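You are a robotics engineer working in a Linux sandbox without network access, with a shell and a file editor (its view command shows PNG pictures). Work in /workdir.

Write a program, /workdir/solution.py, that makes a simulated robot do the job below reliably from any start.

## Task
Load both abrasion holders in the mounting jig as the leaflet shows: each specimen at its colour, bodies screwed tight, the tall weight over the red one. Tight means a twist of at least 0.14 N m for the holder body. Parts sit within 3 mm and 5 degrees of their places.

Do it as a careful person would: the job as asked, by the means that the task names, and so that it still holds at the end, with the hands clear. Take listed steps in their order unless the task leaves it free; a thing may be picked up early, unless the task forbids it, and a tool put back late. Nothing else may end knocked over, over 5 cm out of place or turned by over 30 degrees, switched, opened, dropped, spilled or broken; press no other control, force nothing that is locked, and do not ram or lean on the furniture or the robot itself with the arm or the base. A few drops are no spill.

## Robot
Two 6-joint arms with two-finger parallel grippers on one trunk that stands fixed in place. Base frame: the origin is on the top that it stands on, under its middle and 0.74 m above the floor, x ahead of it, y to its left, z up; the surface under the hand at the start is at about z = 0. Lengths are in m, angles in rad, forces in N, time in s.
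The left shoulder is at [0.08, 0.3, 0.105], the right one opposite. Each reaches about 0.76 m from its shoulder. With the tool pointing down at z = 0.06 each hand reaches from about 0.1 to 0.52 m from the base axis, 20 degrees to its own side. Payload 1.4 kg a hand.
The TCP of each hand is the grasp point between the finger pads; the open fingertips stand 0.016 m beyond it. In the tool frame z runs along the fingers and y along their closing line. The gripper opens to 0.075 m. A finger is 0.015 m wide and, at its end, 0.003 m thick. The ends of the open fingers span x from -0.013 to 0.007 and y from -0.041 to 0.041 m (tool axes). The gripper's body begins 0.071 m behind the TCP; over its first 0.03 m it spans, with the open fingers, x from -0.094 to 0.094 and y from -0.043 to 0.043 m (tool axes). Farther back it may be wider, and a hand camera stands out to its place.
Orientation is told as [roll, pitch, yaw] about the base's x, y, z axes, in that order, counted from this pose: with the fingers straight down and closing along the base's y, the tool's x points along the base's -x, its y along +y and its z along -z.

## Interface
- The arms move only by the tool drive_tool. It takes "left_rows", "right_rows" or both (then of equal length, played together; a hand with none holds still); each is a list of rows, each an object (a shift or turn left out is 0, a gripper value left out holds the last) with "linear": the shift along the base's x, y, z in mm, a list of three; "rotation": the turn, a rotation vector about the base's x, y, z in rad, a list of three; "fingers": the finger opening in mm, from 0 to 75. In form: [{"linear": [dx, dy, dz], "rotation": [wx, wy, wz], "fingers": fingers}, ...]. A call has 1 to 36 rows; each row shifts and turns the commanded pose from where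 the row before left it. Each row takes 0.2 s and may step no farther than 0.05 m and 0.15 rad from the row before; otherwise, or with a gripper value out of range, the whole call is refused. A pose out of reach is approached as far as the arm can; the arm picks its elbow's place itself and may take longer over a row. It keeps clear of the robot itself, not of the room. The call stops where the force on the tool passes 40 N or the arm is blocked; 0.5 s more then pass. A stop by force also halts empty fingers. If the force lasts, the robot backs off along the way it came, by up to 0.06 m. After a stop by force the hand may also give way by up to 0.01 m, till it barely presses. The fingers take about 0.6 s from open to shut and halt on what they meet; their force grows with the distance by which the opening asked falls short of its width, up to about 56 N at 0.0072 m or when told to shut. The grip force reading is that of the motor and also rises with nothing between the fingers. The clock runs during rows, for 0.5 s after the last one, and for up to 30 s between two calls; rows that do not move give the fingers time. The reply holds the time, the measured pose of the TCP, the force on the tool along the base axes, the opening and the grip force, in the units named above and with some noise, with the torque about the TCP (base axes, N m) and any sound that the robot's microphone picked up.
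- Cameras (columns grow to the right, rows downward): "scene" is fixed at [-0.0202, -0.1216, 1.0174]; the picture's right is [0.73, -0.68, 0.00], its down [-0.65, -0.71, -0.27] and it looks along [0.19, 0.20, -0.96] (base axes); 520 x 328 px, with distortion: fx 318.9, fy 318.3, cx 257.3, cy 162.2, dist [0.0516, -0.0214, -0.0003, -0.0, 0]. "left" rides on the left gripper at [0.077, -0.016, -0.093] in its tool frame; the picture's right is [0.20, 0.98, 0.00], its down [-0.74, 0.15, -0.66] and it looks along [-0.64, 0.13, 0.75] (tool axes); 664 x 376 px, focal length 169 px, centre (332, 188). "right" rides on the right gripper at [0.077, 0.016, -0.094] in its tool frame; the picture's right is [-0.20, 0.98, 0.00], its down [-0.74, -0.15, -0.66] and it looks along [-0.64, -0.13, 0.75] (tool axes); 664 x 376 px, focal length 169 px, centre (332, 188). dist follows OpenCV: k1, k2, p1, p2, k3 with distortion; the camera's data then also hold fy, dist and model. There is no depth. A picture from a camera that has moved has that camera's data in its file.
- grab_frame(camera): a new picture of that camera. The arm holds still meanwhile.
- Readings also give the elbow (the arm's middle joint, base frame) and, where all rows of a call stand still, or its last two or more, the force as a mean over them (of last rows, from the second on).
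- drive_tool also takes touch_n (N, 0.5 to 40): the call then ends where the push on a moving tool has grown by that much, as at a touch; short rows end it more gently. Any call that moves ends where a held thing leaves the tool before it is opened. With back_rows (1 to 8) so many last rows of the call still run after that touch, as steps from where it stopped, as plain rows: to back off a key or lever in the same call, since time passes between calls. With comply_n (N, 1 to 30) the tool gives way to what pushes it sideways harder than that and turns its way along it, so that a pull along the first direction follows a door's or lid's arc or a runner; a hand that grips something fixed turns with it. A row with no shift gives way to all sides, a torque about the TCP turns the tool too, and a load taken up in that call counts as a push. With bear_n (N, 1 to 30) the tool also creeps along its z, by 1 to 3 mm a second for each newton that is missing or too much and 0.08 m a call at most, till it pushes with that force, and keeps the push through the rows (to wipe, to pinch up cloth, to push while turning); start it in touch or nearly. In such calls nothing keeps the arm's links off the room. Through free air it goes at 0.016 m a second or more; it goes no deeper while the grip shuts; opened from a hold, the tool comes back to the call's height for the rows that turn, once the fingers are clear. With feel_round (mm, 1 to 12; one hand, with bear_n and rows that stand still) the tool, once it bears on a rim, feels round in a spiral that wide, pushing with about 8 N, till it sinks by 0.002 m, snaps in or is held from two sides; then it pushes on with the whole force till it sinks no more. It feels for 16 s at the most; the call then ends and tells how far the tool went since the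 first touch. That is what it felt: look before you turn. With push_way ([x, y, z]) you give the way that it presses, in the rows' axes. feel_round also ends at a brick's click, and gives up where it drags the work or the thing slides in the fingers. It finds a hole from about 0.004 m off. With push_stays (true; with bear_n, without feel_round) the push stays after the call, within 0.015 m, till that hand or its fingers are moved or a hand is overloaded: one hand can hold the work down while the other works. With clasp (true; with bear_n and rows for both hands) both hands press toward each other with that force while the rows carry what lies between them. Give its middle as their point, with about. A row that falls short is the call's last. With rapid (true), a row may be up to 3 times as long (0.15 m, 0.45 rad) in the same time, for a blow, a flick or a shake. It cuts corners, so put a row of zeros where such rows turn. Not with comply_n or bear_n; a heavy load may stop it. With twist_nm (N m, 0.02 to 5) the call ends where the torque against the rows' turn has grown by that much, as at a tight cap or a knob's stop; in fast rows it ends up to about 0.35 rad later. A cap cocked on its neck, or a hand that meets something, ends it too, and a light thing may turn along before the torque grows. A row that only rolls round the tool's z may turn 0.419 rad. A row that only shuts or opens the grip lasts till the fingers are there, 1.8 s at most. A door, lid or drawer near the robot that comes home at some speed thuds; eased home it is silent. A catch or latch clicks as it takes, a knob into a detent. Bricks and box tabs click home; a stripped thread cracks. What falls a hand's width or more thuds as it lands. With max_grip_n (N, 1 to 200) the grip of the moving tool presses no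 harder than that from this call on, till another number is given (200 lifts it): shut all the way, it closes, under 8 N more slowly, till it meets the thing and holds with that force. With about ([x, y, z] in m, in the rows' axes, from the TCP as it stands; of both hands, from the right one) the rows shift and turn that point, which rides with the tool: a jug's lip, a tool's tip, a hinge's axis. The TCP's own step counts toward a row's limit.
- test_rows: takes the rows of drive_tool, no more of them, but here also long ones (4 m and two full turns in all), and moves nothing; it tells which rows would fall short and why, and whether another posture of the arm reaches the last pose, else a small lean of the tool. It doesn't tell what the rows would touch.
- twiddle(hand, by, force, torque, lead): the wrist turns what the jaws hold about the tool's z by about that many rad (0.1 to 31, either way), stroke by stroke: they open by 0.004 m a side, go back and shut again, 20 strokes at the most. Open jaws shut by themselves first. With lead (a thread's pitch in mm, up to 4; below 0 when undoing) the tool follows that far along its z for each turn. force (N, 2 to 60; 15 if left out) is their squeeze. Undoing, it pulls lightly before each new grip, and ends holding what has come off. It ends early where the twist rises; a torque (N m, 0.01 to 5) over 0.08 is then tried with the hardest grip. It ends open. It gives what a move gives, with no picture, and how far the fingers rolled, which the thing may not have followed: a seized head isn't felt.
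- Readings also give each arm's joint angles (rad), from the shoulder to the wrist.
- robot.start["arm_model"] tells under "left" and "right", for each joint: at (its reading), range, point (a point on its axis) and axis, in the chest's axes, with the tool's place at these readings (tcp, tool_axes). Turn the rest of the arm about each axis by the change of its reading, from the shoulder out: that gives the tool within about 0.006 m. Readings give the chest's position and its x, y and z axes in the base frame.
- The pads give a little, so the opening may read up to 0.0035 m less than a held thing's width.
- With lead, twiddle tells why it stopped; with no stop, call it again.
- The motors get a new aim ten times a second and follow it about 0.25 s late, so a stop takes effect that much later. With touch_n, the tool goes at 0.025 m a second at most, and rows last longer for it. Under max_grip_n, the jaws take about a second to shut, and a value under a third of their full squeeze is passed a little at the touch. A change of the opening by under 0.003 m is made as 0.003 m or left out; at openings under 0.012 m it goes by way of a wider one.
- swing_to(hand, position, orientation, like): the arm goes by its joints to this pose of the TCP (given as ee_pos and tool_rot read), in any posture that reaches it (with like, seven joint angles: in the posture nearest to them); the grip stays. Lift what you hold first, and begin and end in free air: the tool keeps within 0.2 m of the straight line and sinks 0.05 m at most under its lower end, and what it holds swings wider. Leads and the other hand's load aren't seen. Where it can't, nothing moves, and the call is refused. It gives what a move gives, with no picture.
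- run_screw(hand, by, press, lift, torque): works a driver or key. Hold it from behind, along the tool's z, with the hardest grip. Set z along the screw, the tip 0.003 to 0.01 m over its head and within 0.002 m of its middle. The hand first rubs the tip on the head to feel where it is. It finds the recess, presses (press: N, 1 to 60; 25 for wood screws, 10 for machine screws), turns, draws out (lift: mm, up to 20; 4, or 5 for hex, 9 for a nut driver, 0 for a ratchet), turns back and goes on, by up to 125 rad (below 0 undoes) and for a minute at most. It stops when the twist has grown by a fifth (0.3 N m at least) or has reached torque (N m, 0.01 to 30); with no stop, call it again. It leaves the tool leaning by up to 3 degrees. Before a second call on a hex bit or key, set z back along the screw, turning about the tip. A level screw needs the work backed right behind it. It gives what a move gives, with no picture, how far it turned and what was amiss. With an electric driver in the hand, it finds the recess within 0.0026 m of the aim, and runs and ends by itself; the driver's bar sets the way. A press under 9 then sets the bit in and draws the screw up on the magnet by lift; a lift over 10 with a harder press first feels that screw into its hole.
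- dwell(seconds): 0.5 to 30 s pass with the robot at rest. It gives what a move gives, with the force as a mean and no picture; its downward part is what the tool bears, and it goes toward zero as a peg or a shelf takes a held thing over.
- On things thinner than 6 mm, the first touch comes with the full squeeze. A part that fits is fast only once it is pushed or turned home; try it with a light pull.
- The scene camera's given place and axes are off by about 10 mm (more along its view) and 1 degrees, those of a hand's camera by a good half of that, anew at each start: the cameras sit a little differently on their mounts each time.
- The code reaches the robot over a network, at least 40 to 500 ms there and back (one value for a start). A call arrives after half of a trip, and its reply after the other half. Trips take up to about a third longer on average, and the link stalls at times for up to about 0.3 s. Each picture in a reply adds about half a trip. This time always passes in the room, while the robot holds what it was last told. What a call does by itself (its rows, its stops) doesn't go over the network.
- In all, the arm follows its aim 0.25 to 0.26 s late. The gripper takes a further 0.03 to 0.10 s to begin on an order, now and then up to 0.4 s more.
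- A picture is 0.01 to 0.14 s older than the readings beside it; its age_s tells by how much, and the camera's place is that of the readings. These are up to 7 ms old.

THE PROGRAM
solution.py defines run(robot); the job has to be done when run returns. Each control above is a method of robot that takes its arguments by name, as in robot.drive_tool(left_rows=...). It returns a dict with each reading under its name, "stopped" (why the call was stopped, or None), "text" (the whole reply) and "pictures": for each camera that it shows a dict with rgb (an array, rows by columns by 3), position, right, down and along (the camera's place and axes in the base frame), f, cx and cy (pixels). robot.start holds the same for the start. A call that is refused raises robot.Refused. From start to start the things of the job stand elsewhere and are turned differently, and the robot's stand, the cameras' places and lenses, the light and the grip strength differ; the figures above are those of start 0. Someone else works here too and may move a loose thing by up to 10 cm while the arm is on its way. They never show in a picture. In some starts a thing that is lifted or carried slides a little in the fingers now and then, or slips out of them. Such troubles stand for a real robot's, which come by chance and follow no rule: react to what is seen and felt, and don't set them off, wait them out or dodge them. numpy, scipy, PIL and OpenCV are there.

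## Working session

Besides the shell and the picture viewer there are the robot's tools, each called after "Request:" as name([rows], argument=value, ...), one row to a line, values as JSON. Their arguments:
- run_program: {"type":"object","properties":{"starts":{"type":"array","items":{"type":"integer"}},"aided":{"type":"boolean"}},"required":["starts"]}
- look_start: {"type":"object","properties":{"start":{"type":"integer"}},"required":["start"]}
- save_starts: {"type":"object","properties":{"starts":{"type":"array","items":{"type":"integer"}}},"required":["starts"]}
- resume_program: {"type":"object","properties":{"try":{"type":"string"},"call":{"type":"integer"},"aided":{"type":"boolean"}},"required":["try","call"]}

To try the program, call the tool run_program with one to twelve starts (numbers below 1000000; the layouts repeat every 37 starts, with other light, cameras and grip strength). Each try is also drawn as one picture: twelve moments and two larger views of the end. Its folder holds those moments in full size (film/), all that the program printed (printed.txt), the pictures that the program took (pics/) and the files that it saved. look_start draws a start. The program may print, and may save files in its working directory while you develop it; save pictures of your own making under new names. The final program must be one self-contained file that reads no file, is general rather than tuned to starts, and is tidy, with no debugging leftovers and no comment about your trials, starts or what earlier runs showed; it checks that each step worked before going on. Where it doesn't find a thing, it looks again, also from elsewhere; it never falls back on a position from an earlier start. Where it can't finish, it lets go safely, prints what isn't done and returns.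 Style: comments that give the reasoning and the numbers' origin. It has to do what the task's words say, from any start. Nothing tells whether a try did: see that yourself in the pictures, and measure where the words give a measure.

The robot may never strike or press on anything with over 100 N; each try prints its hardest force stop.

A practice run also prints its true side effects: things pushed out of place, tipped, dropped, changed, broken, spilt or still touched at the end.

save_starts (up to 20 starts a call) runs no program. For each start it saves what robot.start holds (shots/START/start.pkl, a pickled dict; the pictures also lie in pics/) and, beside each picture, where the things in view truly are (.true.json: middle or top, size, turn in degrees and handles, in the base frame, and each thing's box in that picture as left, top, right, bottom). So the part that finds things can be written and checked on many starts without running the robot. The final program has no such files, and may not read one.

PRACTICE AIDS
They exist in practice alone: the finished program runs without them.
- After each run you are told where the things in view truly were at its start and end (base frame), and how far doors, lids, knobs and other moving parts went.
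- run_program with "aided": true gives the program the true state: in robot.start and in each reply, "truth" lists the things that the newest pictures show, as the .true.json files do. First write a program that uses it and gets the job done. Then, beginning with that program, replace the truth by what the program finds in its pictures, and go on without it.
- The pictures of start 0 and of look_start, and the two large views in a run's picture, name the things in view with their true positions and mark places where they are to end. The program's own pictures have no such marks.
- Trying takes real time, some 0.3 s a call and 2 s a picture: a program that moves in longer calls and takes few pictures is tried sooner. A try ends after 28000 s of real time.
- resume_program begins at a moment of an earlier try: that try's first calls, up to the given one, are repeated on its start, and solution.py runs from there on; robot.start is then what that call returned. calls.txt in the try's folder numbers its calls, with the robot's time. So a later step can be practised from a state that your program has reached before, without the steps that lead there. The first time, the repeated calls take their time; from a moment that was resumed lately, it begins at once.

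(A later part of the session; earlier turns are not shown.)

```bash
cd /workdir; cat src/c_vision.py
```

```text
from b_shapes import *  # dev


# ---------------------------------------------------------------------------- things and pictures

class Thing:
    """A shape at a pose in its parent's frame: on the table, on another thing or in a hand."""

    def __init__(self, kind, belief):
        self.kind, self.shape, self.belief = kind, SHAPES[kind], belief
        self.entries = belief.add([0] * 6)
        self.swell = belief.add([0])
        self.parent, self.last_place = None, np.array([0.3, 0, 0])      # not found yet
        self.colour = None      # only the discs have one of their own
        self.rack = None        # what it is or was taken from, and where it stood on that

    def put(self, parent, p, R, sigma):
        self.parent, self.p, self.R = parent, np.array(p, float), R
        self.belief.reset(self.entries, sigma)
        # Blur and glare move edges by about 0.3 mm, so the thing looks too large or too small,
        # and that must not be taken for its distance.
        self.belief.reset(self.swell, [0.0008 / np.ptp(self.shape.corners, axis=0).max()])

    def forget(self):
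        self.parent, self.last_place = None, self.frame().p * [1, 1, 0]

    def hand_over(self, parent, sigma):
        """Leave the thing where it is, but let it belong to another frame from now on."""
        own, new = self.frame(), parent.frame()
        self.put(parent, (own.p - new.p) @ new.R, new.R.T @ own.R, sigma)

    def frame(self, posture=None):
        return attach(self.parent.frame(posture), self.p, self.R, self.entries, self.belief)


class HandPart:
    """A finger (side 1 or -1) or the gripper's body (side 0)."""

    def __init__(self, arm, side):
        self.parent, self.side = arm, side
        self.kind = ("finger", side) if side else "palm"
        self.shape, self.swell = SHAPES[self.kind], []

    def frame(self, posture):
        tool = self.parent.frame(posture)
        return tool._replace(p=tool.p + tool.R[:, 1] * self.side * posture.opening / 2)


def sample(image, pixels, how=cv2.INTER_LINEAR, border=cv2.BORDER_CONSTANT):
    pixels = pixels.astype(np.float32).clip(-999, 9999)
    return cv2.remap(image, pixels[..., 0], pixels[..., 1], how, borderMode=border)


Fit = namedtuple("Fit", "quality points shift gain step spread")
NO_FIT = Fit(0.0, 0, 0.0, None, None, None)


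class View:
    """A hand camera's picture, and the fitting of known shapes to its edges."""

    def __init__(self, picture, posture):
        self.posture, self.arm, self.belief = posture, posture.arm, posture.arm.belief
        self.focal = picture["f"]
        self.centre = np.array([picture["cx"], picture["cy"]]) - 0.5    # pixel middles are whole numbers
        self.image = cv2.GaussianBlur(picture["rgb"].astype(np.float32), (0, 0), 0.6)
        self.size = np.array(self.image.shape[1::-1])
        self.hand = [HandPart(self.arm, side) for side in (1, -1, 0)]
        self.layers = {}

    def camera(self):
        return self.arm.camera(self.posture)

    def project(self, local):
        return local[..., :2] / np.maximum(local[..., 2:], 0.005) * self.focal + self.centre

    def pixels(self, points):
        camera = self.camera()
        return self.project((points - camera.p) @ camera.R)

    def on_level(self, pixel, z):
        """Where a pixel's ray meets the height z, and the area (m2) that the pixel covers there."""
        camera = self.camera()
        ray = camera.R @ np.append((pixel - self.centre) / self.focal, 1)
        depth = (camera.p[2] - z) / max(-ray[2], 1e-3)
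        return camera.p + depth * ray, (depth / self.focal) ** 2 / max(-ray[2], 1e-3)

    def pin(self, thing, point, pixel):
        """Tell the belief that this point of the thing shows at that pixel."""
        camera, frame = self.camera(), thing.frame(self.posture)
        at = frame.p + frame.R @ point
        local = (at - camera.p) @ camera.R
        pull = np.c_[np.eye(2), -local[:2] / local[2]] @ camera.R.T * self.focal / local[2]
        self.belief.measure(np.c_[pull, np.cross(at, pull)] @ (frame.J - camera.J), pixel - self.project(local), 1.5)

    def tints(self):
        """Logarithms of red over green, blue over green and brightness, less those of the table.

        Taking the green table as the reference removes the camera's colour cast and exposure.
        """
        if "tints" not in self.layers:
            r, g, b = np.log(self.image + 12).transpose(2, 0, 1)
            tints = np.dstack([r - g, b - g, (r + g + b) / 3])
            near = tints[:self.size[1] // 2:3, ::3].reshape(-1, 3)      # the half that looks down
            green = (near[:, :2] < -0.06).all(1)
            table = np.median(near[green], 0) if green.sum() > 300 else np.array([-0.2, -0.2, 5.0])
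            self.layers["tints"] = (tints - table).astype(np.float32)
        return self.layers["tints"]

    def mask(self, colour):
        """Which pixels have that colour; the limits lie about halfway between the colours."""
        if colour not in self.layers:
            red, blue, light = self.tints().transpose(2, 0, 1)
            if colour == "table":
                mask = (red + blue < 0.2) & (np.abs(red - blue) < 0.13) & (light > -1.1)
            elif colour == "odd":
                # Chrome mirrors the table's colour, but it isn't as even as the table.
                rough = cv2.morphologyEx(light, cv2.MORPH_GRADIENT, np.ones((3, 3))) > 0.2
                mask = rough | (self.mask("table") == 0)
            elif colour == "red":
                mask = (red > 0.5) & (red - blue > 0.25) & (blue > -0.02)
            elif colour == "blue":
                mask = (blue > 0.3) & (blue - red > 0.23)
            else:       # the foam's yellow, which is so bright that it often burns out
                mask = (red > 0.08) & (red < 0.45) & (red - blue > 0.13) | (self.image[..., :2] > 240).all(2)
            self.layers[colour] = mask.astype(np.float32)
        return self.layers[colour]

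    def free(self):
        """Which pixels the hand leaves free."""
        if "free" not in self.layers:
            camera = self.camera()
            pixels = np.stack(np.meshgrid(*(np.arange(2, n, 4) for n in self.size)), -1)
            rays = np.dstack([(pixels - self.centre) / self.focal, np.ones(pixels.shape[:2])])
            free = self.visible(camera.p + 0.5 * rays.reshape(-1, 3) @ camera.R.T, ()).reshape(pixels.shape[:2])
            self.layers["free"] = cv2.resize(free.astype(np.float32), tuple(self.size), interpolation=cv2.INTER_NEAREST)
        return self.layers["free"]

    def spots(self, colour):
        """Middle pixel, place and area of each patch of a colour, taken as lying 15 mm high."""
        mask = self.mask(colour)
        _, _, stats, middles = cv2.connectedComponentsWithStats(mask.astype(np.uint8))
        found = []
        for count, pixel in zip(stats[1:, cv2.CC_STAT_AREA], middles[1:]):
            place, area = self.on_level(pixel, 0.015)
            if count >= 6 and np.linalg.norm(place - self.camera().p) < 0.6:
                found.append((pixel, place, area * count))
        return found

    def ways(self, blur):
        """Thin edges as (cos, sin) of twice their normal's angle: clutter cancels when blurred."""
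        if 0 not in self.layers:
            gx, gy = (cv2.Scharr(self.image, -1, dx, 1 - dx) / 32 for dx in (1, 0))
            xx, yy, xy = (cv2.GaussianBlur((a * b).mean(2), (0, 0), 0.5) for a, b in ((gx, gx), (gy, gy), (gx, gy)))
            power = xx + yy + 1e-3
            crest = power / cv2.dilate(power, np.ones((3, 3)))
            # Chrome against the table and black on black give weak edges, so all edges that
            # stand out from the grain count alike.
            grain = max(4 * np.median(power), 4.0)
            self.layers[0] = np.dstack([xx - yy, 2 * xy]) * (crest / (power + grain))[..., None]
        if blur not in self.layers:
            self.layers[blur] = cv2.GaussianBlur(self.layers[0], (0, 0), blur)
        return self.layers[blur]

    def visible(self, points, others, own=None, camera=None):
        """Which points (table frame) lie in the picture, hidden by neither the hand nor the things."""
        camera = camera or self.camera()
        local = (points - camera.p) @ camera.R
        pixels = self.project(local)
        seen = (local[:, 2] > 0.02) & (pixels > 3).all(1) & (pixels < self.size - 4).all(1)
        for other in (*self.hand, *others):
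            if other is not own and seen.any():
                frame = other.frame(self.posture)
                seen[seen] = ~other.shape.hides((points[seen] - frame.p) @ frame.R, (camera.p - frame.p) @ frame.R,
                                                0.001 if other in self.hand else 0.0005)
        return seen

    def edges(self, thing, frame, camera, others):
        """The thing's visible edge points and their directions, in the camera's axes."""
        eye = (camera.p - frame.p) @ frame.R
        points, ways = thing.shape.edges_from(eye)
        keep = ~thing.shape.hides(points, eye, -0.0002)
        points, ways = points[keep] @ frame.R.T + frame.p, ways[keep] @ frame.R.T
        keep = self.visible(points, others, thing, camera)
        nearer = self.belief.x[thing.swell].sum() * self.middle(thing, frame, camera)
        return (points[keep] - camera.p) @ camera.R - nearer, ways[keep] @ camera.R

    def without(self, things):
        """A copy in which the edges of these things are wiped out, so that they pass for no other's."""
        self.ways(0)
        view = copy.copy(self)
        view.layers = {0: self.layers[0].copy()}
        for thing in things:
            points, ways = self.edges(thing, thing.frame(self.posture), self.camera(), things)
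            ends = self.project(np.stack([points - 0.004 * ways, points + 0.004 * ways], 1))
            cv2.polylines(view.layers[0], ends.round().astype(np.int32), False, (0, 0), 2)
        return view

    def middle(self, thing, frame, camera):
        return (frame.p + frame.R @ thing.shape.corners.mean(0) - camera.p) @ camera.R

    def normals(self, points, ways):
        return unit(np.cross(points, ways)[..., :2])

    def agreement(self, points, normals, blur):
        """How well the picture's edges follow the model's, point by point (1 at the most)."""
        doubled = np.stack([normals[..., 0] ** 2 - normals[..., 1] ** 2, 2 * normals[..., 0] * normals[..., 1]], -1)
        return (sample(self.ways(blur), self.project(points)) * doubled).sum(-1)

    def offsets(self, pixels, normals, reach):
        """The distance (px) along each normal to the best edge within reach, and its weight."""
        steps = np.arange(-reach - 1, reach + 1.1, 0.25)
        line = pixels[:, None] + steps[:, None] * normals[:, None]
        beside = normals[:, None, ::-1] * [0.8, -0.8]
        profile = sum(sample(self.image, line + k * beside, cv2.INTER_CUBIC, cv2.BORDER_REPLICATE) for k in (-1, 0, 1)) / 3
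        slope, steps = np.linalg.norm(profile[:, 6:] - profile[:, :-6], axis=2), steps[4:-4]
        before, at, after = slope[:, :-2], slope[:, 1:-1], slope[:, 2:]
        worth = np.sqrt(at) * ((at >= before) & (at > after)) * np.exp(-0.5 * (steps / reach) ** 2)
        best = np.arange(len(pixels)), worth.argmax(1)
        bend = np.minimum(before[best] - 2 * at[best] + after[best], -1e-6)
        weight = (worth[best] > 0) * at[best] ** 2 / (at[best] ** 2 + 20 ** 2)
        return steps[best[1]] + (0.125 * (before[best] - after[best]) / bend).clip(-0.25, 0.25), weight

    def fit(self, thing, others=()):
        """Search the poses that the belief allows for the one at which the thing's edges match.

        The pose relative to the camera is written as six standard deviations (step), so that the
        same search serves a thing on the table, a thing in the fingers and an uncalibrated camera.
        """
        camera, frame = self.camera(), thing.frame(self.posture)
        points, ways = self.edges(thing, frame, camera, others)
        if len(points) < 15:
            return NO_FIT
        pivot = points.mean(0)
        pivot_at = camera.p + camera.R @ pivot
        J = np.linalg.solve(twists(pivot_at, camera.R), frame.J - camera.J)
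        J[:3, thing.swell] -= self.middle(thing, frame, camera)[:, None]
        # The added floor stands for the errors of the shapes, which no number of pictures removes.
        root = np.linalg.cholesky(J @ self.belief.P @ J.T + np.diag([1e-4] * 3 + [7e-4] * 3) ** 2)

        def moved(points, ways, step):
            motion = step @ root.T
            Rt = np.swapaxes(turn(motion[..., 3:]), -1, -2)
            return (points - pivot) @ Rt + pivot + motion[..., None, :3], ways @ Rt

        def slopes(points, normals):
            pull = np.c_[normals, -(normals * points[:, :2]).sum(1) / points[:, 2]] * self.focal / points[:, 2:]
            return np.c_[pull, np.cross(points - pivot, pull)] @ root

        def refine(points, ways, step):
            for reach in (2.5, 2, 1.5, 1.25, 1.25):
                at, along = moved(points, ways, step)
                normals = self.normals(at, along)
                miss, weight = self.offsets(self.project(at), normals, reach)
                # Neighbouring points err alike: all of them count as 60 points of 0.35 px at most.
                weight *= min(1, 60 / len(at)) / 0.35 ** 2
                A, change = slopes(at, normals), np.zeros(6)
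                for _ in range(3):
                    robust = weight / (1 + ((miss - A @ change) / (0.35 * reach)) ** 2)
                    information = np.eye(6) + A.T @ (A * robust[:, None])
                    change = np.linalg.solve(information, A.T @ (robust * miss) - step)
                step = step + change
            at, along = moved(points, ways, step)
            quality = self.agreement(at[None], self.normals(at, along), 0.4).mean()
            return quality - 0.002 * step @ step, quality, step, information

        # Coarse to fine: keep the best poses and scatter new ones round them, ever closer.
        A = slopes(points, self.normals(points, ways))
        sizes, directions = np.linalg.eigh(A.T @ A / len(A))
        sizes = np.sqrt(sizes.clip(1e-9))       # px per standard deviation
        few = np.linspace(0, len(points) - 1, min(len(points), 140)).astype(int)
        random, beam = np.random.default_rng(0), np.zeros((1, 6))
        scatter = 1.4 * np.ones(6)
        count = int(np.clip(60 * np.prod(1 + sizes / 1.5), 200, 4000))
        for blur in (8, 5, 3, 2, 1.3, 0.8):
            if blur <= max(0.5 * sizes.max(), 0.8):
                steps = beam[np.arange(count) % len(beam)]
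                steps[len(beam):] += (random.standard_normal((count - len(beam), 6)) * scatter) @ directions.T
                at, along = moved(points[few], ways[few], steps)
                score = self.agreement(at, self.normals(at, along), blur).mean(1) * max(blur, 1) - 0.002 * (steps ** 2).sum(1)
                beam = steps[np.argsort(-score)[:count // 25]]
                scatter = np.minimum(0.7 * blur / sizes, 0.5)
        starts = [beam[0]]
        for step in beam:
            if len(starts) < 3 and all(np.sqrt(np.mean((A @ (step - s)) ** 2)) > 1.2 for s in starts):
                starts.append(step)
        step = max((refine(points, ways, s) for s in starts), key=lambda result: result[0])[2]

        if np.abs(A @ step).max() > 3:      # far from the guess, other edges are in sight
            motion = root @ step
            back = turn(-motion[3:])
            shifted = camera._replace(p=pivot_at - camera.R @ back @ (pivot + motion[:3]), R=camera.R @ back)
            points, ways = self.edges(thing, frame, shifted, others)
            if len(points) < 15:
                return NO_FIT
            points, ways = (points - pivot - motion[:3]) @ back.T + pivot, ways @ back.T
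        _, quality, step, information = refine(points, ways, step)
        gain = np.linalg.solve(root, J @ self.belief.P).T
        return Fit(quality, len(points), np.linalg.norm(step), gain, step, np.linalg.inv(information))

    def accept(self, fit):
        self.belief.x += fit.gain @ fit.step
        self.belief.P -= fit.gain @ (np.eye(6) - fit.spread) @ fit.gain.T
```

```bash
cd /workdir; cat src/d_scene.py
```

```text
from c_vision import *  # dev


# ---------------------------------------------------------------------------- the scene

VERBOSE = False  # dev
LOOSE = ("ring", "ring", "insert", "insert", "body", "body", "low weight", "tall weight")
# Where the two coloured patches lie on the jig (labels) and the board (specimens), and their area.
PATCHES = {"jig": (np.array([[-75, -44, 12], [35, -44, 12]]) * MM, 355e-6),
           "board": (np.array([[-60, -30, 22], [0, -30, 22]]) * MM, 1130e-6)}
# The share of a shape's edges that usually matches in a right fit; wrong fits reach half of it.
USUAL = {"jig": 0.6, "board": 0.52, "specimen": 0.6, "foam": 0.6, "ring": 0.4, "insert": 0.48,
         "body": 0.5, "spindle": 0.27, "low weight": 0.62, "tall weight": 0.62}


def lying(spread, yaw=0.0):
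    """The uncertainty of a thing that lies flat on its parent."""
    return [spread, spread, 0, 0, 0, yaw]


class Scene:
    """All things of the job, and the ways to find them in pictures."""

    def __init__(self, belief, arms):
        self.belief, self.arms = belief, arms
        self.jig, self.board, self.leaflet = (Thing(kind, belief) for kind in ("jig", "board", "leaflet"))
        self.specimens, self.foams, self.spindles = (
            [Thing(kind, belief) for _ in range(2)] for kind in ("specimen", "foam", "spindle"))
        self.loose = [Thing(kind, belief) for kind in LOOSE]
        self.probe = Thing("ring", belief)
        self.colours = {}       # for the jig and the board: which colour lies first along x
        self.bare = np.zeros((0, 3))    # places that have been seen to be bare table

    def things(self):
        every = (self.jig, self.board, self.leaflet, *self.specimens, *self.foams, *self.spindles, *self.loose)
        return [thing for thing in every if thing.parent]

    def gaps(self, points):
        """How far the points are from the nearest thing that isn't in a hand."""
        frames = {thing: thing.frame() for thing in self.things() if thing.parent not in self.arms}
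        return np.min([thing.shape.distance((points - f.p) @ f.R) for thing, f in frames.items()], 0)

    def doubts(self, view, thing):
        """What may have changed unnoticed, ever more of it: entries of the belief, and by how much."""
        hexagonal = thing.kind == "ring"
        if thing is self.jig:                   # it is screwed down, so the arm has flexed
            return [(view.arm.drift, 4 * view.arm.DRIFT)]
        if thing is self.board:                 # pushed, or moved by someone
            return [(thing.entries, lying(0.005, 0.05)), (thing.entries, lying(0.06, 0.25))]
        if thing.parent in self.arms:           # slid or swung between the pads
            if self.gaps(thing.frame().p[None]).min() < 0.012:
                return []       # the rim of its seat, just under it, would pass for it
            # A lean toward the camera looks much like a shift, so it is the last thing assumed.
            return [(thing.entries, [0.003, 0.0003, 0.003, 0, 0.01, 0.15 * hexagonal]),
                    (thing.entries, [0.008, 0.0005, 0.008, 0.01, 0.2, 0.15 * hexagonal])]
        if thing.parent is self.belief:
            return [(thing.entries, lying(0.008, 0.25 * hexagonal))]
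        if thing.kind == "spindle":             # it leans by up to 4 degrees in its sleeve
            return [(thing.entries, [0.001, 0.001, 0, 0.04, 0.04, 0])]
        # What is seated in the jig has no play to speak of; the pocket's rim would pass for a shifted ring.
        return [] if thing.parent is self.jig else [(thing.entries, lying(0.002))]

    def locate(self, view, thing):
        """Fit a thing to a picture; tell whether it was seen, or None if too little of it is in view.

        The belief is only loosened where that explains the picture clearly better.
        """
        enough = 90 if thing in (self.jig, self.board) else 25
        fit, before = view.fit(thing, self.things()), self.belief.copy()
        if fit.points < enough:
            return None
        rating, chosen = fit.quality / USUAL[thing.kind] * (fit.shift < 6), before
        if VERBOSE: print("      fit", thing.kind, "%.2f %d %.1f" % (rating, fit.points, fit.shift))  # dev
        clearly = 0.3 if thing.parent in self.arms else 0.15
        for level, (entries, sigma) in enumerate(self.doubts(view, thing)):
            # What a spindle mirrors passes for a thinner spindle, so a fit that will do is kept.
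            if rating < (0.62 if level or thing.kind == "spindle" else 1.1):
                self.belief.loosen(entries, sigma)
                wide = view.fit(thing, self.things())
                if wide.quality / USUAL[thing.kind] > max(rating + clearly, 0.75) and wide.points >= enough:
                    fit, rating, chosen = wide, wide.quality / USUAL[thing.kind], self.belief.copy()
                    print("      WIDE", level, thing.kind, "%.2f %d %.1f" % (rating, fit.points, fit.shift))  # dev
                self.belief.restore(before)
        if rating > 0.62:
            self.belief.restore(chosen)
            view.accept(fit)
        return bool(rating > 0.62)

    def share(self, view, colour, place, radius):
        """The share of a level patch that has that colour, or None if it is mostly hidden."""
        points = np.vstack([ring_of(radius * k, 0, 12) for k in (0.5, 1)]) + place
        points = points[view.visible(points, [t for t in self.things() if np.linalg.norm((t.frame().p - place)[:2]) > 0.01])]
        return sample(view.mask(colour), view.pixels(points)[None]).mean() if len(points) >= 16 else None

    def forget_gone(self, view):
        """Forget the parts near the camera in whose place the bare table shows; tell whether any."""
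        gone = []
        for part in self.loose:
            if part.parent is self.belief and np.linalg.norm(part.frame().p - view.camera().p) < 0.35:
                odd = self.share(view, "odd", part.frame().p + 0.004 * UP, 0.018)
                if odd is not None and odd < 0.25 and not self.locate(view, part):
                    gone.append(part)
        for part in gone:
            part.forget()
        return gone

    def recall(self, view):
        """Place an earlier picture's camera anew, by the jig and the board where it shows them."""
        self.belief.reset(view.arm.drift, view.arm.DRIFT)
        return [self.locate(view, thing) for thing in (self.jig, self.board) if thing.parent]

    def find_plate(self, plate, views):
        """Find the jig or the board by its blue and red patch; return the picture that shows it."""
        marks, area = PATCHES[plate.kind]
        pairs = []
        for view in views:
            blues, reds = ([s for s in view.spots(c) if 0.15 < s[2] / area < 2.5] for c in ("blue", "red"))
            pairs += [(view, blue, red) for blue in blues for red in reds
                      if 0.65 < np.linalg.norm(blue[1] - red[1]) / np.linalg.norm(marks[1] - marks[0]) < 1.4]
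        pairs.sort(key=lambda pair: np.linalg.norm(pair[1][1] + pair[2][1] - 2 * pair[0].camera().p))
        known, before = plate.parent, self.belief.copy()
        for view, blue, red in pairs[:12]:
            for colours, spots in ((("blue", "red"), (blue, red)), (("red", "blue"), (red, blue))):
                self.belief.reset(view.arm.drift, view.arm.DRIFT)
                if not known:
                    way = spots[1][1] - spots[0][1]
                    R = about_z(np.arctan2(way[1], way[0]))
                    plate.put(self.belief, (spots[0][1] - R @ marks[0]) * [1, 1, 0], R, lying(0.1, 0.3))
                for mark, spot in zip(marks, spots):
                    view.pin(plate, mark, spot[0])
                self.belief.loosen(plate.entries, lying(0 if known else 0.002, 0 if known else 0.02))
                if self.locate(view, plate):
                    self.colours[plate] = colours
                    return view
                self.belief.restore(before)
        plate.parent = known
        return None

    def stock_board(self):
        """The discs lie on 20 mm high pedestals in a 60 mm grid; the spindles stand in sleeves."""
        for i in range(2):
            self.specimens[i].put(self.board, [0.06 * i - 0.06, -0.03, 0.02], np.eye(3), lying(0.001))
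            self.foams[i].put(self.board, [0.06 * i - 0.06, 0.03, 0.02], np.eye(3), lying(0.001))
            self.specimens[i].colour, self.foams[i].colour = self.colours[self.board][i], "yellow"
            self.spindles[i].put(self.board, [0.062, 0.06 * i - 0.03, 0.01], np.eye(3), [4e-4, 4e-4, 0, 0.01, 0.01, 0])
        for part in (*self.specimens, *self.foams, *self.spindles):
            part.rack = self.board, part.p

    def find_leaflet(self, views):
        """Find the leaflet's stand behind the jig: its face hides the table, and green lies round it."""
        along = np.linspace(-0.2, 0.2, 9)
        face = [(x, -0.0965 + z * 0.364, z) for x in along for z in (0.008, 0.03)]
        face += [(x, -0.0965 + z * 0.364, z) for x in (-0.2, 0.2) for z in (0.06, 0.1, 0.15)]
        around = [(x, y, 0) for x in along for y in (-0.105, -0.125)]
        around += [(x, y, 0) for x in (-0.22, -0.24, 0.22, 0.24) for y in (-0.095, -0.085)]
        points = np.array(face + around)
        sign = np.r_[-np.ones(len(face)), np.ones(len(around))]
        jig = self.jig.frame()
        best = np.array([0, 0.3, 0])
        for span, count in (((0.3, 0.16, 0.36), (25, 17, 9)), ((0.025, 0.02, 0.09), (9, 9, 9))):
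            poses = best + np.stack(np.meshgrid(*(np.linspace(-s, s, n) for s, n in zip(span, count))), -1).reshape(-1, 3)
            at = (points @ np.swapaxes(about_z(poses[:, 2]), 1, 2) + poses[:, None] * [1, 1, 0]) @ jig.R.T + jig.p
            total, seen = 0, 0
            for view in views:
                pixels = view.pixels(at)
                total = total + sample((2 * view.mask("table") - 1) * view.free(), pixels)
                seen = seen + sample(view.free(), pixels)
            score = (total / (seen + 1) * sign).mean(1)
            best = poses[score.argmax()]
        self.leaflet.put(self.belief, jig.p + jig.R @ (best * [1, 1, 0]), jig.R @ about_z(best[2]), [0] * 6)
        return score.max()

    def odd_places(self, views):
        """Places of about a part's size that differ from the table in all pictures that show them."""
        cell = 0.004
        grid = np.stack(np.meshgrid(np.arange(-0.08, 0.76, cell), np.arange(-0.76, 0.76, cell), 0.008, indexing="ij"), -1)[:, :, 0]
        total, weight, plain = (np.zeros(grid.shape[:2], np.float32) for _ in range(3))
        for view in views:
            camera = view.camera()
            distance = np.linalg.norm(grid - camera.p, axis=2)
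            seen = distance < 0.62
            seen[seen] = view.visible(grid[seen], self.things())
            sharpness = seen * camera.p[2] / distance ** 3
            total += sharpness * sample(view.mask("odd"), view.pixels(grid))
            weight += sharpness
        # The mast's foot, the arms' base plates and the leaflet's rim are no parts.
        weight *= (np.hypot(grid[..., 0], grid[..., 1]) > 0.075) & (grid[..., 0] > 0)
        for arm in self.arms:
            weight *= (np.abs(grid - arm.footing().p)[..., :2] > [0.045, 0.11]).any(2)
        room = np.ones(grid.shape[:2])
        for thing in (self.leaflet, self.jig, self.board):
            if thing.parent:
                frame = thing.frame()
                room = np.minimum(room, thing.shape.distance((grid * [1, 1, 0.5] - frame.p) @ frame.R) - 0.006 * (thing is self.leaflet))
        weight *= room > 0.006
        known = (weight > 0).astype(np.float32)
        odd = total / (weight + 1e-6) * known

        def share(inner, outer):
            radius = np.hypot(*np.mgrid[-16:17, -16:17]) * cell
            kernel = ((radius >= inner) & (radius < outer)).astype(np.float32)
            count = cv2.filter2D(known, -1, kernel, borderType=cv2.BORDER_CONSTANT)
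            return cv2.filter2D(odd, -1, kernel, borderType=cv2.BORDER_CONSTANT) / (count + 0.15 * kernel.sum())

        inside, outside = share(0, 0.024), share(0.034, 0.06)
        bare = (cv2.erode(known, np.ones((17, 17))) > 0) & (share(0, 0.045) < 0.08)
        self.bare = np.unique(np.vstack([self.bare, grid[::10, ::10][bare[::10, ::10]] * [1, 1, 0]]), axis=0)
        score = cv2.GaussianBlur(inside - 0.6 * outside, (0, 0), 1)
        peaks = (score == cv2.dilate(score, np.ones((9, 9)))) & (score > 0.2) & (outside < 0.5) & (room > 0.012)
        return (grid[peaks] * [1, 1, 0])[np.argsort(-score[peaks])][:24]

    def rate(self, kind, p, R, sigma, views, least=1):
        """How well a part of that kind near that pose explains the pictures (1 is usual), and its frame."""
        probe, before = self.probe, self.belief.copy()
        probe.kind, probe.shape = kind, SHAPES[kind]
        probe.put(self.belief, p, R, sigma)
        showing = [v for v in views if v.visible(ring_of(0.025, 0.02, 8) + p, self.things()).sum() >= 6]
        qualities = []
        for view in sorted(showing, key=lambda view: np.linalg.norm(view.camera().p - p))[:3]:
            if view.posture is not view.arm.posture:
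                self.belief.reset(view.arm.drift, view.arm.DRIFT)
            fit = view.fit(probe, self.things())
            qualities.append(fit.quality / USUAL[kind] * min(1, fit.points / 45))
            if qualities[-1] > 0.5:
                view.accept(fit)
            elif max(qualities) < 0.3:
                break
        frame = probe.frame()
        self.belief.restore(before)
        return sum(qualities) / max(len(qualities), least), frame

    def find_parts(self, views):
        """Look for the missing parts that no hand has had yet; each place goes to the kind that fits best."""
        wanted = [part for part in self.loose if not part.parent and not part.rack]
        finds, kinds = [], dict.fromkeys(part.kind for part in wanted)
        for place in self.odd_places(views) if kinds else ():
            rated = {kind: self.rate(kind, place, np.eye(3), lying(0.009, 0.4 * (kind == "ring")), views) for kind in kinds}
            kind = max(rated, key=lambda k: rated[k][0])
            finds.append((rated[kind][0], kind, rated[kind][1]))
        for rating, kind, frame in sorted(finds, key=lambda find: -find[0]):
            missing = [part for part in wanted if part.kind == kind and not part.parent]
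            apart = all(np.linalg.norm(part.frame().p - frame.p) > 0.035 for part in self.loose if part.parent)
            if rating > 0.5: print("   find", kind, round(rating, 2), frame.p.round(3), bool(missing and apart))  # dev
            if rating > 0.65 and missing and apart:
                missing[0].put(self.belief, frame.p, frame.R, lying(0.004, 0.25 if kind == "ring" else 0))

    def landing(self, places):
        """These places, raised onto whatever is there."""
        heights = np.arange(0, 0.05, 0.001)
        columns = places[:, None] * [1, 1, 0] + np.outer(heights, UP)
        filled = self.gaps(columns.reshape(-1, 3)).reshape(len(places), -1) < 0.0005
        return np.c_[places[:, :2], (filled * heights).max(1)]

    def find_fallen(self, part, views, seats, detour, enough):
        """Look for a part that has slipped out, level or leaning: where it stood, in these seats and along its way."""
        rack = part.rack[0].frame()
        seats = [rack.p + rack.R @ part.rack[1], *seats]
        ends = np.array([seats[0], part.last_place]) * [1, 1, 0]
        grid = np.mgrid[0:0.75:0.03, -0.75:0.75:0.03, 0:1].reshape(3, -1).T
        grid = grid[np.linalg.norm(grid[:, None] - ends, axis=2).sum(1) < np.linalg.norm(ends[1] - ends[0]) + detour]
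        others = np.array([thing.frame().p for thing in self.things() if thing.kind not in (*PATCHES, "leaflet")])
        wiped, finds = [view.without(self.things()) for view in views], []

        def rate(p, R, sigma, pictures):
            return self.rate(part.kind, p, R, sigma, [v for v in pictures if np.linalg.norm(v.camera().p - p) < 0.4], 2)

        for i, place in enumerate([*seats, *self.landing(np.vstack([grid, self.odd_places(views)]))]):
            spread, pictures = (0.003, views) if i < len(seats) else (0.011, wiped)
            for lean, rise in ((0, 0), (0.25, 0.005)):
                sigma = np.array([spread, spread, 0.001 + rise, lean, lean, 0.4 * (part.kind == "ring")])
                rating, (p, R, _) = rate(place + rise * UP, np.eye(3), sigma, pictures)
                # Out of its seats, it neither floats nor is one of the parts that are known.
                rests = -0.003 < (p - self.landing(p[None]))[0, 2] < 0.003 + 3 * rise
                if rating > 0.33 and R[2, 2] > 0.75 and (i < len(seats) or rests and np.hypot(*(others - p).T[:2]).min() > 0.015):
                    # Wiping has taken some of its own edges too, so the whole pictures judge the pose.
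                    sigma = np.minimum(sigma, [0.002, 0.002, 0.002, 0.06, 0.06, 0.1])
                    rating, (p, R, _) = rate(p, R, sigma, views)
                    if part.colour:
                        shares = [self.share(view, part.colour, p + 0.005 * UP, 0.008) for view in views]
                        rating *= np.mean([share for share in shares if share is not None] or 0) > 0.4
                    finds.append((rating - 0.3 * lean, p, R, sigma))
        finds.sort(key=lambda find: -find[0])  # dev
        for k, f in enumerate(finds[:40]):  # dev
            if f[0] > 0.5 and all(np.linalg.norm(f[1] - g[1]) > 0.01 for g in finds[:k]): print("   fallen", part.kind, round(f[0], 2), f[1], round(np.degrees(np.arccos(f[2][2, 2]))))  # dev
        rating, *pose = max(finds, key=lambda find: find[0], default=[0])
        if rating > enough:
            part.put(self.belief, *pose)
```

```bash
cd /workdir; cat src/e_arm.py
```

```text
from d_scene import *  # dev


# ---------------------------------------------------------------------------- moving an arm

class Trouble(Exception):
    """A step didn't go as planned."""


class Lost(Trouble):
    """A part isn't seen from anywhere, so trying again is of no use."""


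class Arm(ArmModel):
    """Drives one arm in joint space, making up for the friction of its soft joints.

    A joint comes to rest short of its aim by a band (friction, against the way it last moved)
    plus a droop (gravity). Both are learnt from the readings and added to the next aim.
    """

    # From the aims against the readings: half the width of each joint's dead band without load,
    # the share of its load that adds to the friction, and how far from the wanted place a joint
    # may stick after it has broken loose.
    BAND, DRAG = np.array([4.5, 4.5, 4.5, 7.5, 7.5, 8.5]) * 1e-3, 0.135
    SLIP = np.array([2, 5, 3.5, 2, 1.7, 2.5]) * 1e-3
    STIFFNESS = np.array([80, 80, 80, 10, 10, 10.0])     # N m per rad

    def __init__(self, robot, name, belief):
        super().__init__(name, robot.start, belief)
        self.robot, self.reply = robot, robot.start
        self.aim = self.posture.q.copy()
        self.droop, self.roughness = np.zeros(6), np.ones(6)
        self.held, self.parked = None, False

    def note(self, q):
        """Take in new joint readings: the gears' play is taken up within about 3 mrad."""
        moved = q - self.posture.q
        self.belief.fade(self.drift, np.exp(-np.abs(moved) / 0.2 - np.abs(moved).max()), self.DRIFT)
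        self.posture = self.posture._replace(q=q, side=(self.posture.side + moved / 0.003).clip(-1, 1))

    def call(self, control, **arguments):
        try:
            self.reply = getattr(self.robot, control)(**arguments)
        except self.robot.Refused as refusal:
            raise Trouble(f"the robot refused {control}: {refusal}") from None
        # The tool's pose is read more steadily than the joints, so these are reckoned from it.
        rough = np.array(self.reply[self.name + "_joint angles"])[self.chain.moving]
        self.note(self.chain.inverse(*self.read_pose(self.reply), rough)[0])
        self.posture = self.posture._replace(opening=self.reply[self.name + "_gripper_width"])
        return self.reply

    def look(self):
        picture = self.robot.grab_frame(camera=self.name)["pictures"][self.name]
        R = camera_axes(picture) @ self.mount[1].T
        self.note(self.chain.inverse(picture["position"] - R @ self.mount[0], R, self.posture.q)[0])
        return View(picture, self.posture)

    def steps(self, aims):
        """The tool's shifts and turns from the present aim through these."""
        p, R, _, _ = self.chain.forward(np.vstack([self.aim, aims]))
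        return zip(np.diff(p, axis=0), turn_of(R[1:] @ np.swapaxes(R[:-1], 1, 2)))

    def drive(self, aims, rest=2, fingers=None, **options):
        """Send the joints' aims, one a row, and let the arm settle for so many rows."""
        aims = np.clip(aims, self.chain.limits[:, 0] + 0.005, self.chain.limits[:, 1] - 0.005)
        rows = []
        for shift, w in self.steps(aims):
            parts = int(max(np.linalg.norm(shift) / 0.049, np.linalg.norm(w) / 0.149)) + 1     # a row's limits
            rows += [{"linear": (shift / MM / parts).tolist(), "rotation": (w / parts).tolist()} for _ in range(parts)]
        rows += [{"linear": [0, 0, 0]} for _ in range(rest)]
        if fingers is not None:
            rows[0]["fingers"] = float(np.clip(fingers / MM, 0, 75))
        self.aim = aims[-1].copy()
        for first in range(0, len(rows), 36):
            reply = self.call("drive_tool", **{self.name + "_rows": rows[first:first + 36]}, **options)
            short = [key for key in reply if "out of reach" in key]
            if reply["stopped"] or short:
                # The robot has dropped the rest of the rows and now aims at about where it is.
                self.aim = self.posture.q.copy()
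                raise Trouble(f"the {self.name} arm was stopped: {reply['stopped'] or reply[short[0]]}")

    def synchronise(self):
        """Rows are steps from the robot's last aim; an absolute move in free air tells that aim."""
        p, R, _, _ = self.chain.forward(self.posture.q)
        self.aim = self.posture.q.copy()
        angles = Rotation.from_matrix(R @ FINGERS_DOWN).as_euler("xyz")
        self.call("swing_to", hand=self.name, position=p.tolist(), orientation=angles.tolist())

    def lead(self, q):
        """By how much the aim has to lead the joints to carry the load, friction aside."""
        load = self.chain.torques(q, self.posture.payload) - self.chain.torques(q)
        return self.droop - load / self.STIFFNESS

    def band(self, q):
        """The usual band in these postures; this arm's is wider by its roughness."""
        return self.BAND + self.DRAG * np.abs(self.chain.torques(q, self.posture.payload)) / self.STIFFNESS

    def move(self, path, pace=1.0, rest=2, free=True, **options):
        """Go through the postures of a path. Only in free air can the lags be learnt."""
        start, aims = self.posture.q, []
        far = np.abs(path[-1] - start).max()
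        if free and far > 0.06:     # what was learnt holds near the old posture only
            keep = max(1 - 1.4 * far, 0.3)
            self.droop, self.roughness = keep * self.droop, self.roughness ** ((1 + keep) / 2)
        lag, way = self.aim - start - self.lead(start), np.zeros(6)
        for goal in path:
            p, R, _, _ = self.chain.forward(np.linspace(start, goal, 9))
            size = max(np.linalg.norm(np.diff(p, axis=0), axis=1).max() / 0.03,
                       np.linalg.norm(turn_of(R[1:] @ np.swapaxes(R[:-1], 1, 2)), axis=1).max() / 0.11)
            way = np.sign(goal - start) * (np.abs(goal - start) > 4e-4)
            steps = np.linspace(start, goal, int(8 * size / pace) + 2)[1:]
            lags = np.where(way, self.roughness * self.band(steps) * way, lag)
            aims += list(steps + self.lead(steps) + lags)
            start, lag = goal, lags[-1]
        before = self.posture.q
        self.drive(aims, rest, **options)
        if free:
            miss = (start - self.posture.q) * np.abs(way)
            # A joint that has stuck tells only that its lead was too small, not by how much.
            stuck = (np.abs(self.posture.q - before) < 0.3 * np.abs(start - before)) & (far < 0.06)
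            miss = np.where(stuck, way * np.maximum(np.abs(miss), 0.004), miss)
            self.droop += 0.45 * miss
            self.roughness = (self.roughness + 0.15 * miss * way / self.band(start)).clip(0.5, 2)

    def solve(self, p, R, seed=None):
        """The postures for these true poses of the tool."""
        q, room = self.reach(p, R, seed)
        if room.min() < 0:
            raise Trouble(f"the {self.name} arm can't reach there")
        return q

    def line(self, p, R):
        """Postures along the straight line from the tool's true pose to this one."""
        tool = self.frame()
        share = np.linspace(0, 1, int(np.linalg.norm(p - tool.p) / 0.02) + 2)[1:, None]
        return self.solve(tool.p + share * (p - tool.p), turn(share * turn_of(R @ tool.R.T)) @ tool.R, self.posture.q)

    def dip(self, q, depth):
        """The posture in which the shoulder alone has lowered the tool by that much."""
        p, _, points, axes = self.chain.forward(q)
        return q + np.eye(6)[1] * depth / -np.cross(axes[1], p - points[1])[2]

    def press(self, depth, more):
        """Lower the tool by the shoulder alone: by that depth, or by the angle more if that is more."""
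        q = self.posture.q
        step = self.dip(q, depth) - q
        self.move([q + np.eye(6)[1] * max(step[1], more)], pace=0.15, rest=3, free=False)

    def sidesteps(self, point, shifts):
        """The postures in which base and wrist shift that point sideways while the shoulder presses on."""
        _, _, points, axes = self.truly(self.posture)
        J = (np.cross(axes, point - points) * np.array([1, 0, 0, 1, 0, 0])[:, None])[:, :2]
        return self.posture.q + shifts[:, :2] @ np.linalg.pinv(J)

    def settle(self, p, R, point, within, gap=0.0):
        """Bring the tool to a pose, or to where a dip by gap will take it there.

        The tolerances (sideways, height, lean, yaw) hold at the given point. As every joint that
        breaks loose adds an error of its own, only the most promising set of joints is moved.
        Returns whether the tool stood within the tolerances already.
        """
        sets = np.array([[(k >> j) & 1 for j in range(6)] for k in range(1, 64)], bool)
        droop, roughness = self.droop.copy(), self.roughness
        for attempt in range(10):
            goal = self.solve(p, R, self.posture.q)
            _, _, points, axes = self.truly(self.posture._replace(q=goal))
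            M = np.vstack([np.cross(axes, point - points).T, axes.T])
            if gap:
                # The shoulder's arc is exact, so a miss along it costs nothing but height.
                M[[0, 1, 3, 4, 5]] -= np.outer(M[[0, 1, 3, 4, 5], 1], M[2] / M[2, 1])
            M /= np.array(within)[[0, 0, 1, 2, 2, 3], None]
            miss = M @ (self.dip(goal, -gap) - self.posture.q)
            worst = max(np.hypot(*miss[:2]), abs(miss[2]), np.hypot(*miss[3:5]), abs(miss[5]))
            print("      settle", self.name, np.round(miss * np.array(within)[[0, 0, 1, 2, 2, 3]] * 1000, 1))  # dev
            if worst < (1 if attempt < 6 else 1.5):
                return attempt == 0
            A = M * sets[:, None]
            steps = np.linalg.solve(np.swapaxes(A, 1, 2) @ A + 1e-3 * np.eye(6), (miss @ A)[..., None])[..., 0]
            cost = ((steps @ M.T - miss) ** 2).sum(1) + 0.5 * ((A * self.SLIP) ** 2).sum((1, 2))
            self.move([self.posture.q + steps[cost.argmin()]], rest=3)
            # A hand that is held back by something must not learn to push ever harder.
            self.droop = droop + (self.droop - droop).clip(-0.012, 0.012)
        self.droop, self.roughness = droop, roughness
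        self.relax()
        if worst > 3:
            raise Trouble(f"the {self.name} hand doesn't get to where it should be")
        return False

    def relax(self):
        """Take the push off whatever the tool touches, without moving it."""
        if np.any(self.aim != self.posture.q):      # a stop has done so already
            self.drive([self.posture.q + self.lead(self.posture.q)], rest=1)

    def fingers(self, opening, force=200):
        self.drive([self.aim], rest=3, fingers=opening, max_grip_n=force)

    def balls(self, q, opening, load=None):
        """Middles and radii of balls that cover hand, arm and load in these postures."""
        p, R, points, _ = self.truly(self.posture._replace(q=q))
        # The fingers widen toward the tool's -x: from 13 mm at their ends to 100 mm at their roots.
        hand = [(x, side * (opening / MM + thick) / 2, z, thick / 2) for side in (1, -1)
                for z, thick, far, n in ((14.6, 2.8, -9, 4), (8, 4, -14, 4), (0, 5.5, -22, 5), (-10, 7.4, -33, 5),
                                         (-22, 12, -48, 5), (-34, 14, -62, 5), (-48, 22, -78, 5), (-64, 26, -98, 6))
                for x in np.linspace(6.5 - thick / 2, far + thick / 2, n)]
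        hand += [(x, y, -90, 21) for x in (-73, -40, -7) for y in (-42, -14, 14, 42)]
        hand += [(-86, y, -76, 12) for y in range(-40, 41, 16)]
        hand += [(-44, 0, -130, 42), (-44, 0, -170, 48), (40, 0, -108, 22), (*(self.mount[0] / MM + [5, 0, -8]), 24)]
        hand = np.array(hand) * MM
        if load is not None:
            hand = np.vstack([hand, np.c_[load, np.zeros(len(load))]])
        links = [points[..., a, :] + share * (points[..., a + 1, :] - points[..., a, :])
                 for a in (1, 2) for share in (0.2, 0.4, 0.6, 0.8, 1.0)]
        middles = np.concatenate([hand[:, :3] @ np.swapaxes(R, -1, -2) + p[..., None, :], np.stack(links, -2)], -2)
        return middles, np.r_[hand[:, 3], np.full(len(links), 0.048)]
```

```bash
cd /workdir; cat src/f_plan.py
```

```text
from e_arm import *  # dev


# ---------------------------------------------------------------------------- planning

# How each kind is held: the opening that is read then, the opening on the way in and out, the
# height of the fingertips over its underside (all mm), the squeeze (N), its mass (kg), and how
# far it is lifted straight up (mm).
Hold = namedtuple("Hold", "width wide narrow tips force mass lift")
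HOLDS = {
    "ring": Hold(46, 64, 56, 10, 200, 0.05, 30),            # by its collar, or else its hexagon
    "specimen": Hold(36.5, 50, 46, -3, 2, 0, 25),           # by its rim, which stands free; gently
    "foam": Hold(34.5, 50, 46, -2.5, 2, 0, 25),
    "insert": Hold(13.6, 32, 24, 8.5, 200, 0.05, 30),       # by its stem
    "body": Hold(22.8, 42, 36, 31, 200, 0.1, 35),           # by its neck
    "spindle": Hold(16.5, 32, 28, 39, 200, 0.05, 35),       # by its collar
    "low weight": Hold(53.6, 72, 68, 5, 200, 0.33, 35),
    "tall weight": Hold(53.6, 72, 68, 9, 200, 0.52, 40),
    "pinch": Hold(36, 50, 46, 5, 5, 0, 25),                 # a fallen disc: the fingers scrape the ground
    "skirt": Hold(54.3, 70, 70, 4, 40, 0, 25),              # the body again, for turning it
    "tamp": Hold(0, 0, 0, 0, 20, 0, 25),                    # shut fingers, for pressing a disc flat
}
TILTS = np.arange(-5, 7) * 0.12     # positive where the fingers point outward and the camera sinks
PARKED = 0.9    # the bearing of an arm while the other one works: outward, clear of it
# Radius and height of the mast's pole, collar and flange, and of an arm's foot, as the cameras
# show them. The robot itself refuses poses within about MARGIN of them.
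MAST, FOOT, MARGIN = ((0.025, 9), (0.04, 0.11), (0.053, 0.055)), (0.055, 0.15), 0.018


def grip_for(kind, tilt, yaw=0.0):
    """The pose in the tool of a level part that is taken with the fingers leaning by tilt."""
    R = (turn([0, -tilt, 0]) @ FINGERS_DOWN).T @ about_z(yaw)
    # The part's axis runs through the middle of the fingers' ends, which are 12 mm wide and
    # 16 mm beyond the TCP; tilted, it keeps toward their lower corner, where they reach deepest.
    return np.array([0.002 * np.sin(tilt), 0, 0.016]) - R @ UP * (HOLDS[kind].tips + 3 * abs(np.sin(tilt))) * MM, R


def grips_for(kind, tilts=TILTS):
    """The grips to choose from. In a ring's first ones its flats face the pads."""
    yaws = np.radians([30, 0, 15, 45] if kind == "ring" else [0])
    return tuple(np.array(column) for column in zip(*(grip_for(kind, tilt, yaw) for yaw in yaws for tilt in tilts)))


def spins(kind):
    """The turns about its axis that leave a part as it is."""
    return about_z(np.linspace(0, 2 * np.pi, 6 if kind == "ring" else 48, endpoint=False))


def tool_pose(grip, p, R):
    """Where the tool has to be for the part that it holds to have the pose (p, R)."""
    tool = R @ np.swapaxes(grip[1], -1, -2)
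    return p - apply(tool, grip[0]), tool


class Planner:
    """Chooses postures and paths that keep clear of the things, the mast and the other arm."""

    def __init__(self, scene, arms):
        self.scene, self.arms = scene, arms
        self.shunned = []       # postures in which the present step has failed

    def clearance(self, arm, q, opening, handled=(), load=None, margin=MARGIN):
        """The least distance of arm and load from all else; the fingers may meet what is handled."""
        middles, radii = arm.balls(q, opening, load)

        def post(place, radius, top):
            return np.maximum(np.linalg.norm((middles - place)[..., :2], axis=-1) - radius, middles[..., 2] - top) - radii - margin

        gaps = np.min([middles[..., 2] - radii] + [post(0, *size) for size in MAST], 0)
        for other in self.arms:
            # The large balls stand for the links, which start from the arm's own foot.
            gaps = np.minimum(gaps, np.where((other is arm) & (radii > 0.045), 1, post(other.chain.foot, *FOOT)))
            if other is not arm:
                theirs, sizes = other.balls(self.hub(other, PARKED), 0.075)
                for middle, size in zip(theirs[sizes > 0.023], sizes[sizes > 0.023]):
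                    gaps = np.minimum(gaps, np.linalg.norm(middles - middle, axis=-1) - radii - size - 0.012 - margin)
        for thing in self.scene.things():
            if thing.parent not in self.arms:
                frame = thing.frame()
                local = (middles - frame.p) @ frame.R
                beyond = np.maximum(thing.shape.corners.min(0) - local, local - thing.shape.corners.max(0))
                near = (beyond.max(-1) - radii < 0.04) & ((thing not in handled) | (radii > 0.0065))
                # The leaflet is found by its colour alone, to about 8 mm.
                doubt = 0.008 if thing is self.scene.leaflet else 0
                gap = thing.shape.distance(local[near]) - np.broadcast_to(radii, near.shape)[near] - doubt
                gaps[near] = np.minimum(gaps[near], gap)
        return gaps.min(-1)

    def stances(self, arm, kind, grips, p, R, rise, opening, handled, margin=MARGIN):
        """The cost of standing over a place, for each of the grips and each of the part's spins.

        The tool has to get straight down by rise to where it holds the part at the pose (p, R).
        """
        at, tool = tool_pose((grips[0][:, None], grips[1][:, None]), p, R @ spins(kind))
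        heights = np.array([0, 0.3, 0.65, 1])[:, None, None, None] * rise * UP
        q, room = arm.reach(at + heights, tool)
        room = room.min(0)
        able = room > 0.05
        cost = np.full(able.shape, np.inf)
        if able.any():
            q = q[:, able]
            gap = self.clearance(arm, q, opening, handled, margin=margin).min(0)
            lean = np.arccos(np.clip(-tool[..., 2, 2], -1, 1))[able]
            # Wanted: 15 mm of room, joints off their limits, an arm that isn't stretched (the
            # elbow's angle is 0 then), upright fingers and a wrist that is little rolled.
            cost[able] = np.where(gap > 0.002, 3 * (1 - gap / 0.015).clip(0) ** 2 + 2 * (1 - room[able] / 0.2).clip(0) ** 2
                                  + 2 * (0.8 - q[0, :, 2]).clip(0) + 2 * lean ** 2 + 0.2 * q[0, :, 5] ** 2, np.inf)
            for posture in self.shunned:
                cost[able] += 2 * (posture.arm is arm) * (np.abs(q - posture.q).max(-1).min(0) < 0.3)
        return cost

    def permitted(self, arm, path, ends=()):
        """Ask the robot if the arm may go along the path, and on through the ends with the other one parked."""
        rows = {}
        for each in self.arms if len(ends) else [arm]:
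            corners = np.vstack([each.aim, path if each is arm else [self.hub(each, PARKED)] * len(path)])
            aims = [*np.linspace(corners[:-1], corners[1:], 7, axis=1)[:, 1:].reshape(-1, 6)]
            aims += list(ends) if each is arm else aims[-1:] * len(ends)
            rows[each.name + "_rows"] = [{"linear": (shift / MM).tolist(), "rotation": w.tolist()} for shift, w in each.steps(aims)]
        try:
            return "fall short" not in arm.robot.test_rows(**rows)["text"]
        except arm.robot.Refused:
            return False

    def has_leeway(self, arm, p, R, leeway):
        """Whether the robot lets the tool come down to that pose, and be corrected by so much there."""
        return self.permitted(arm, [self.hub(arm, 0), arm.reach(p + 0.035 * UP, R)[0]],
                              arm.reach(p + ring_of(leeway, -leeway / 2, 6), R)[0])

    def hub(self, arm, bearing, radius=0.2, z=0.23, tilt=0.3):
        """A posture with the hand drawn in, well above all parts; bearing counts outward."""
        heading = about_z(bearing * np.sign(arm.chain.foot[1]))
        return arm.chain.inverse(arm.chain.foot + heading @ [radius, 0, z], heading @ turn([0, -tilt, 0]) @ FINGERS_DOWN)[0]

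    def viewpoints(self, arm, place):
        """Postures spread over the arm's reach, those first from which it sees the place best."""
        hubs = np.array([(bearing, *rest) for bearing in np.arange(-1.75, 1.6, 0.25)
                         for rest in ((0.17, 0.17, 0), (0.2, 0.23, 0.3), (0.29, 0.19, 0.4), (0.38, 0.18, 0.55))])
        q = np.array([self.hub(arm, *hub) for hub in hubs])
        q = q[(arm.chain.room(q) > 0.03) & (self.clearance(arm, q, 0.075) > 0.02)]
        p, R, _, _ = arm.chain.forward(q)
        local = apply(np.swapaxes(R @ arm.mount[1], 1, 2), place - p - R @ arm.mount[0])
        # The fingers leave the picture free from 42 degrees over its middle to about 10 under it.
        amiss = (np.abs(local[:, :2] / local[:, 2:].clip(0.01) - [0, -0.35]) - [1.2, 0.55]).clip(0, 2).sum(1)
        spread = []
        for posture in q[np.argsort(np.linalg.norm(local, axis=1) + 0.5 * amiss)]:
            if all(np.abs(posture - other).max() > 0.33 for other in spread):
                spread.append(posture)
        return spread

    def close_ups(self, arm, place):
        """Up to three postures with the fingertips at a place, turned at least 45 degrees from each other."""
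        grips, chosen = grips_for("tamp"), []
        cost = self.stances(arm, "tamp", grips, place, np.eye(3), 0, 0.075, [])
        while len(chosen) < 3 and cost.min() < 2:
            g, k = np.unravel_index(cost.argmin(), cost.shape)
            chosen.append(arm.solve(*tool_pose((grips[0][g], grips[1][g]), place, spins("tamp")[k])))
            cost[:, np.arange(k - 5, k + 6) % cost.shape[1]] = np.inf
        return chosen

    def route(self, arm, goal, opening, load=None):
        """A path in joint space: straight if that is clear, else raised or drawn in on the way."""
        def ways_out(q):
            hub = np.r_[q[0], self.hub(arm, 0)[1:5], q[5]]
            raised = [q - np.eye(6)[1] * angle for angle in (0, 0.1, 0.22, 0.4)]
            return np.array(raised + [r + share * (hub - r) for r in raised[::2] for share in (0.3, 0.6)] + [hub])

        def gaps(a, b):
            steps = int(np.abs(b - a)[..., :5].max() / 0.04) + 3
            return self.clearance(arm, np.linspace(a, b, min(steps, 30)), opening, load=load)

        start = arm.posture.q
        first, last = ways_out(start), ways_out(goal)
        leave, arrive = gaps(start, first), gaps(goal, last)
        # The ends may be as close as they are; between them the lag of the joints asks for 20 mm.
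        short = [(np.minimum(g[0], 0.02) - g.min(0)).clip(0) for g in (leave, arrive)]
        between = gaps(*np.broadcast_arrays(first[:, None], last[None])).min(0)
        length = (np.abs(first - start).max(1)[:, None] + np.abs(first[:, None] - last).max(2) + np.abs(last - goal).max(1))
        cost = 300 * (short[0][:, None] + short[1] + (0.02 - between).clip(0)) + length
        cost[between < min(0.004, leave[0, 0], arrive[0, 0]) - 1e-4] = np.inf
        for i, j in zip(*np.unravel_index(np.argsort(cost, axis=None)[:min(np.isfinite(cost).sum(), 30)], cost.shape)):
            path = [q for q, needed in ((first[i], i), (last[j], j), (goal, True)) if needed]
            if self.permitted(arm, path):
                return path
        raise Trouble(f"the {arm.name} arm has no free way there")
```

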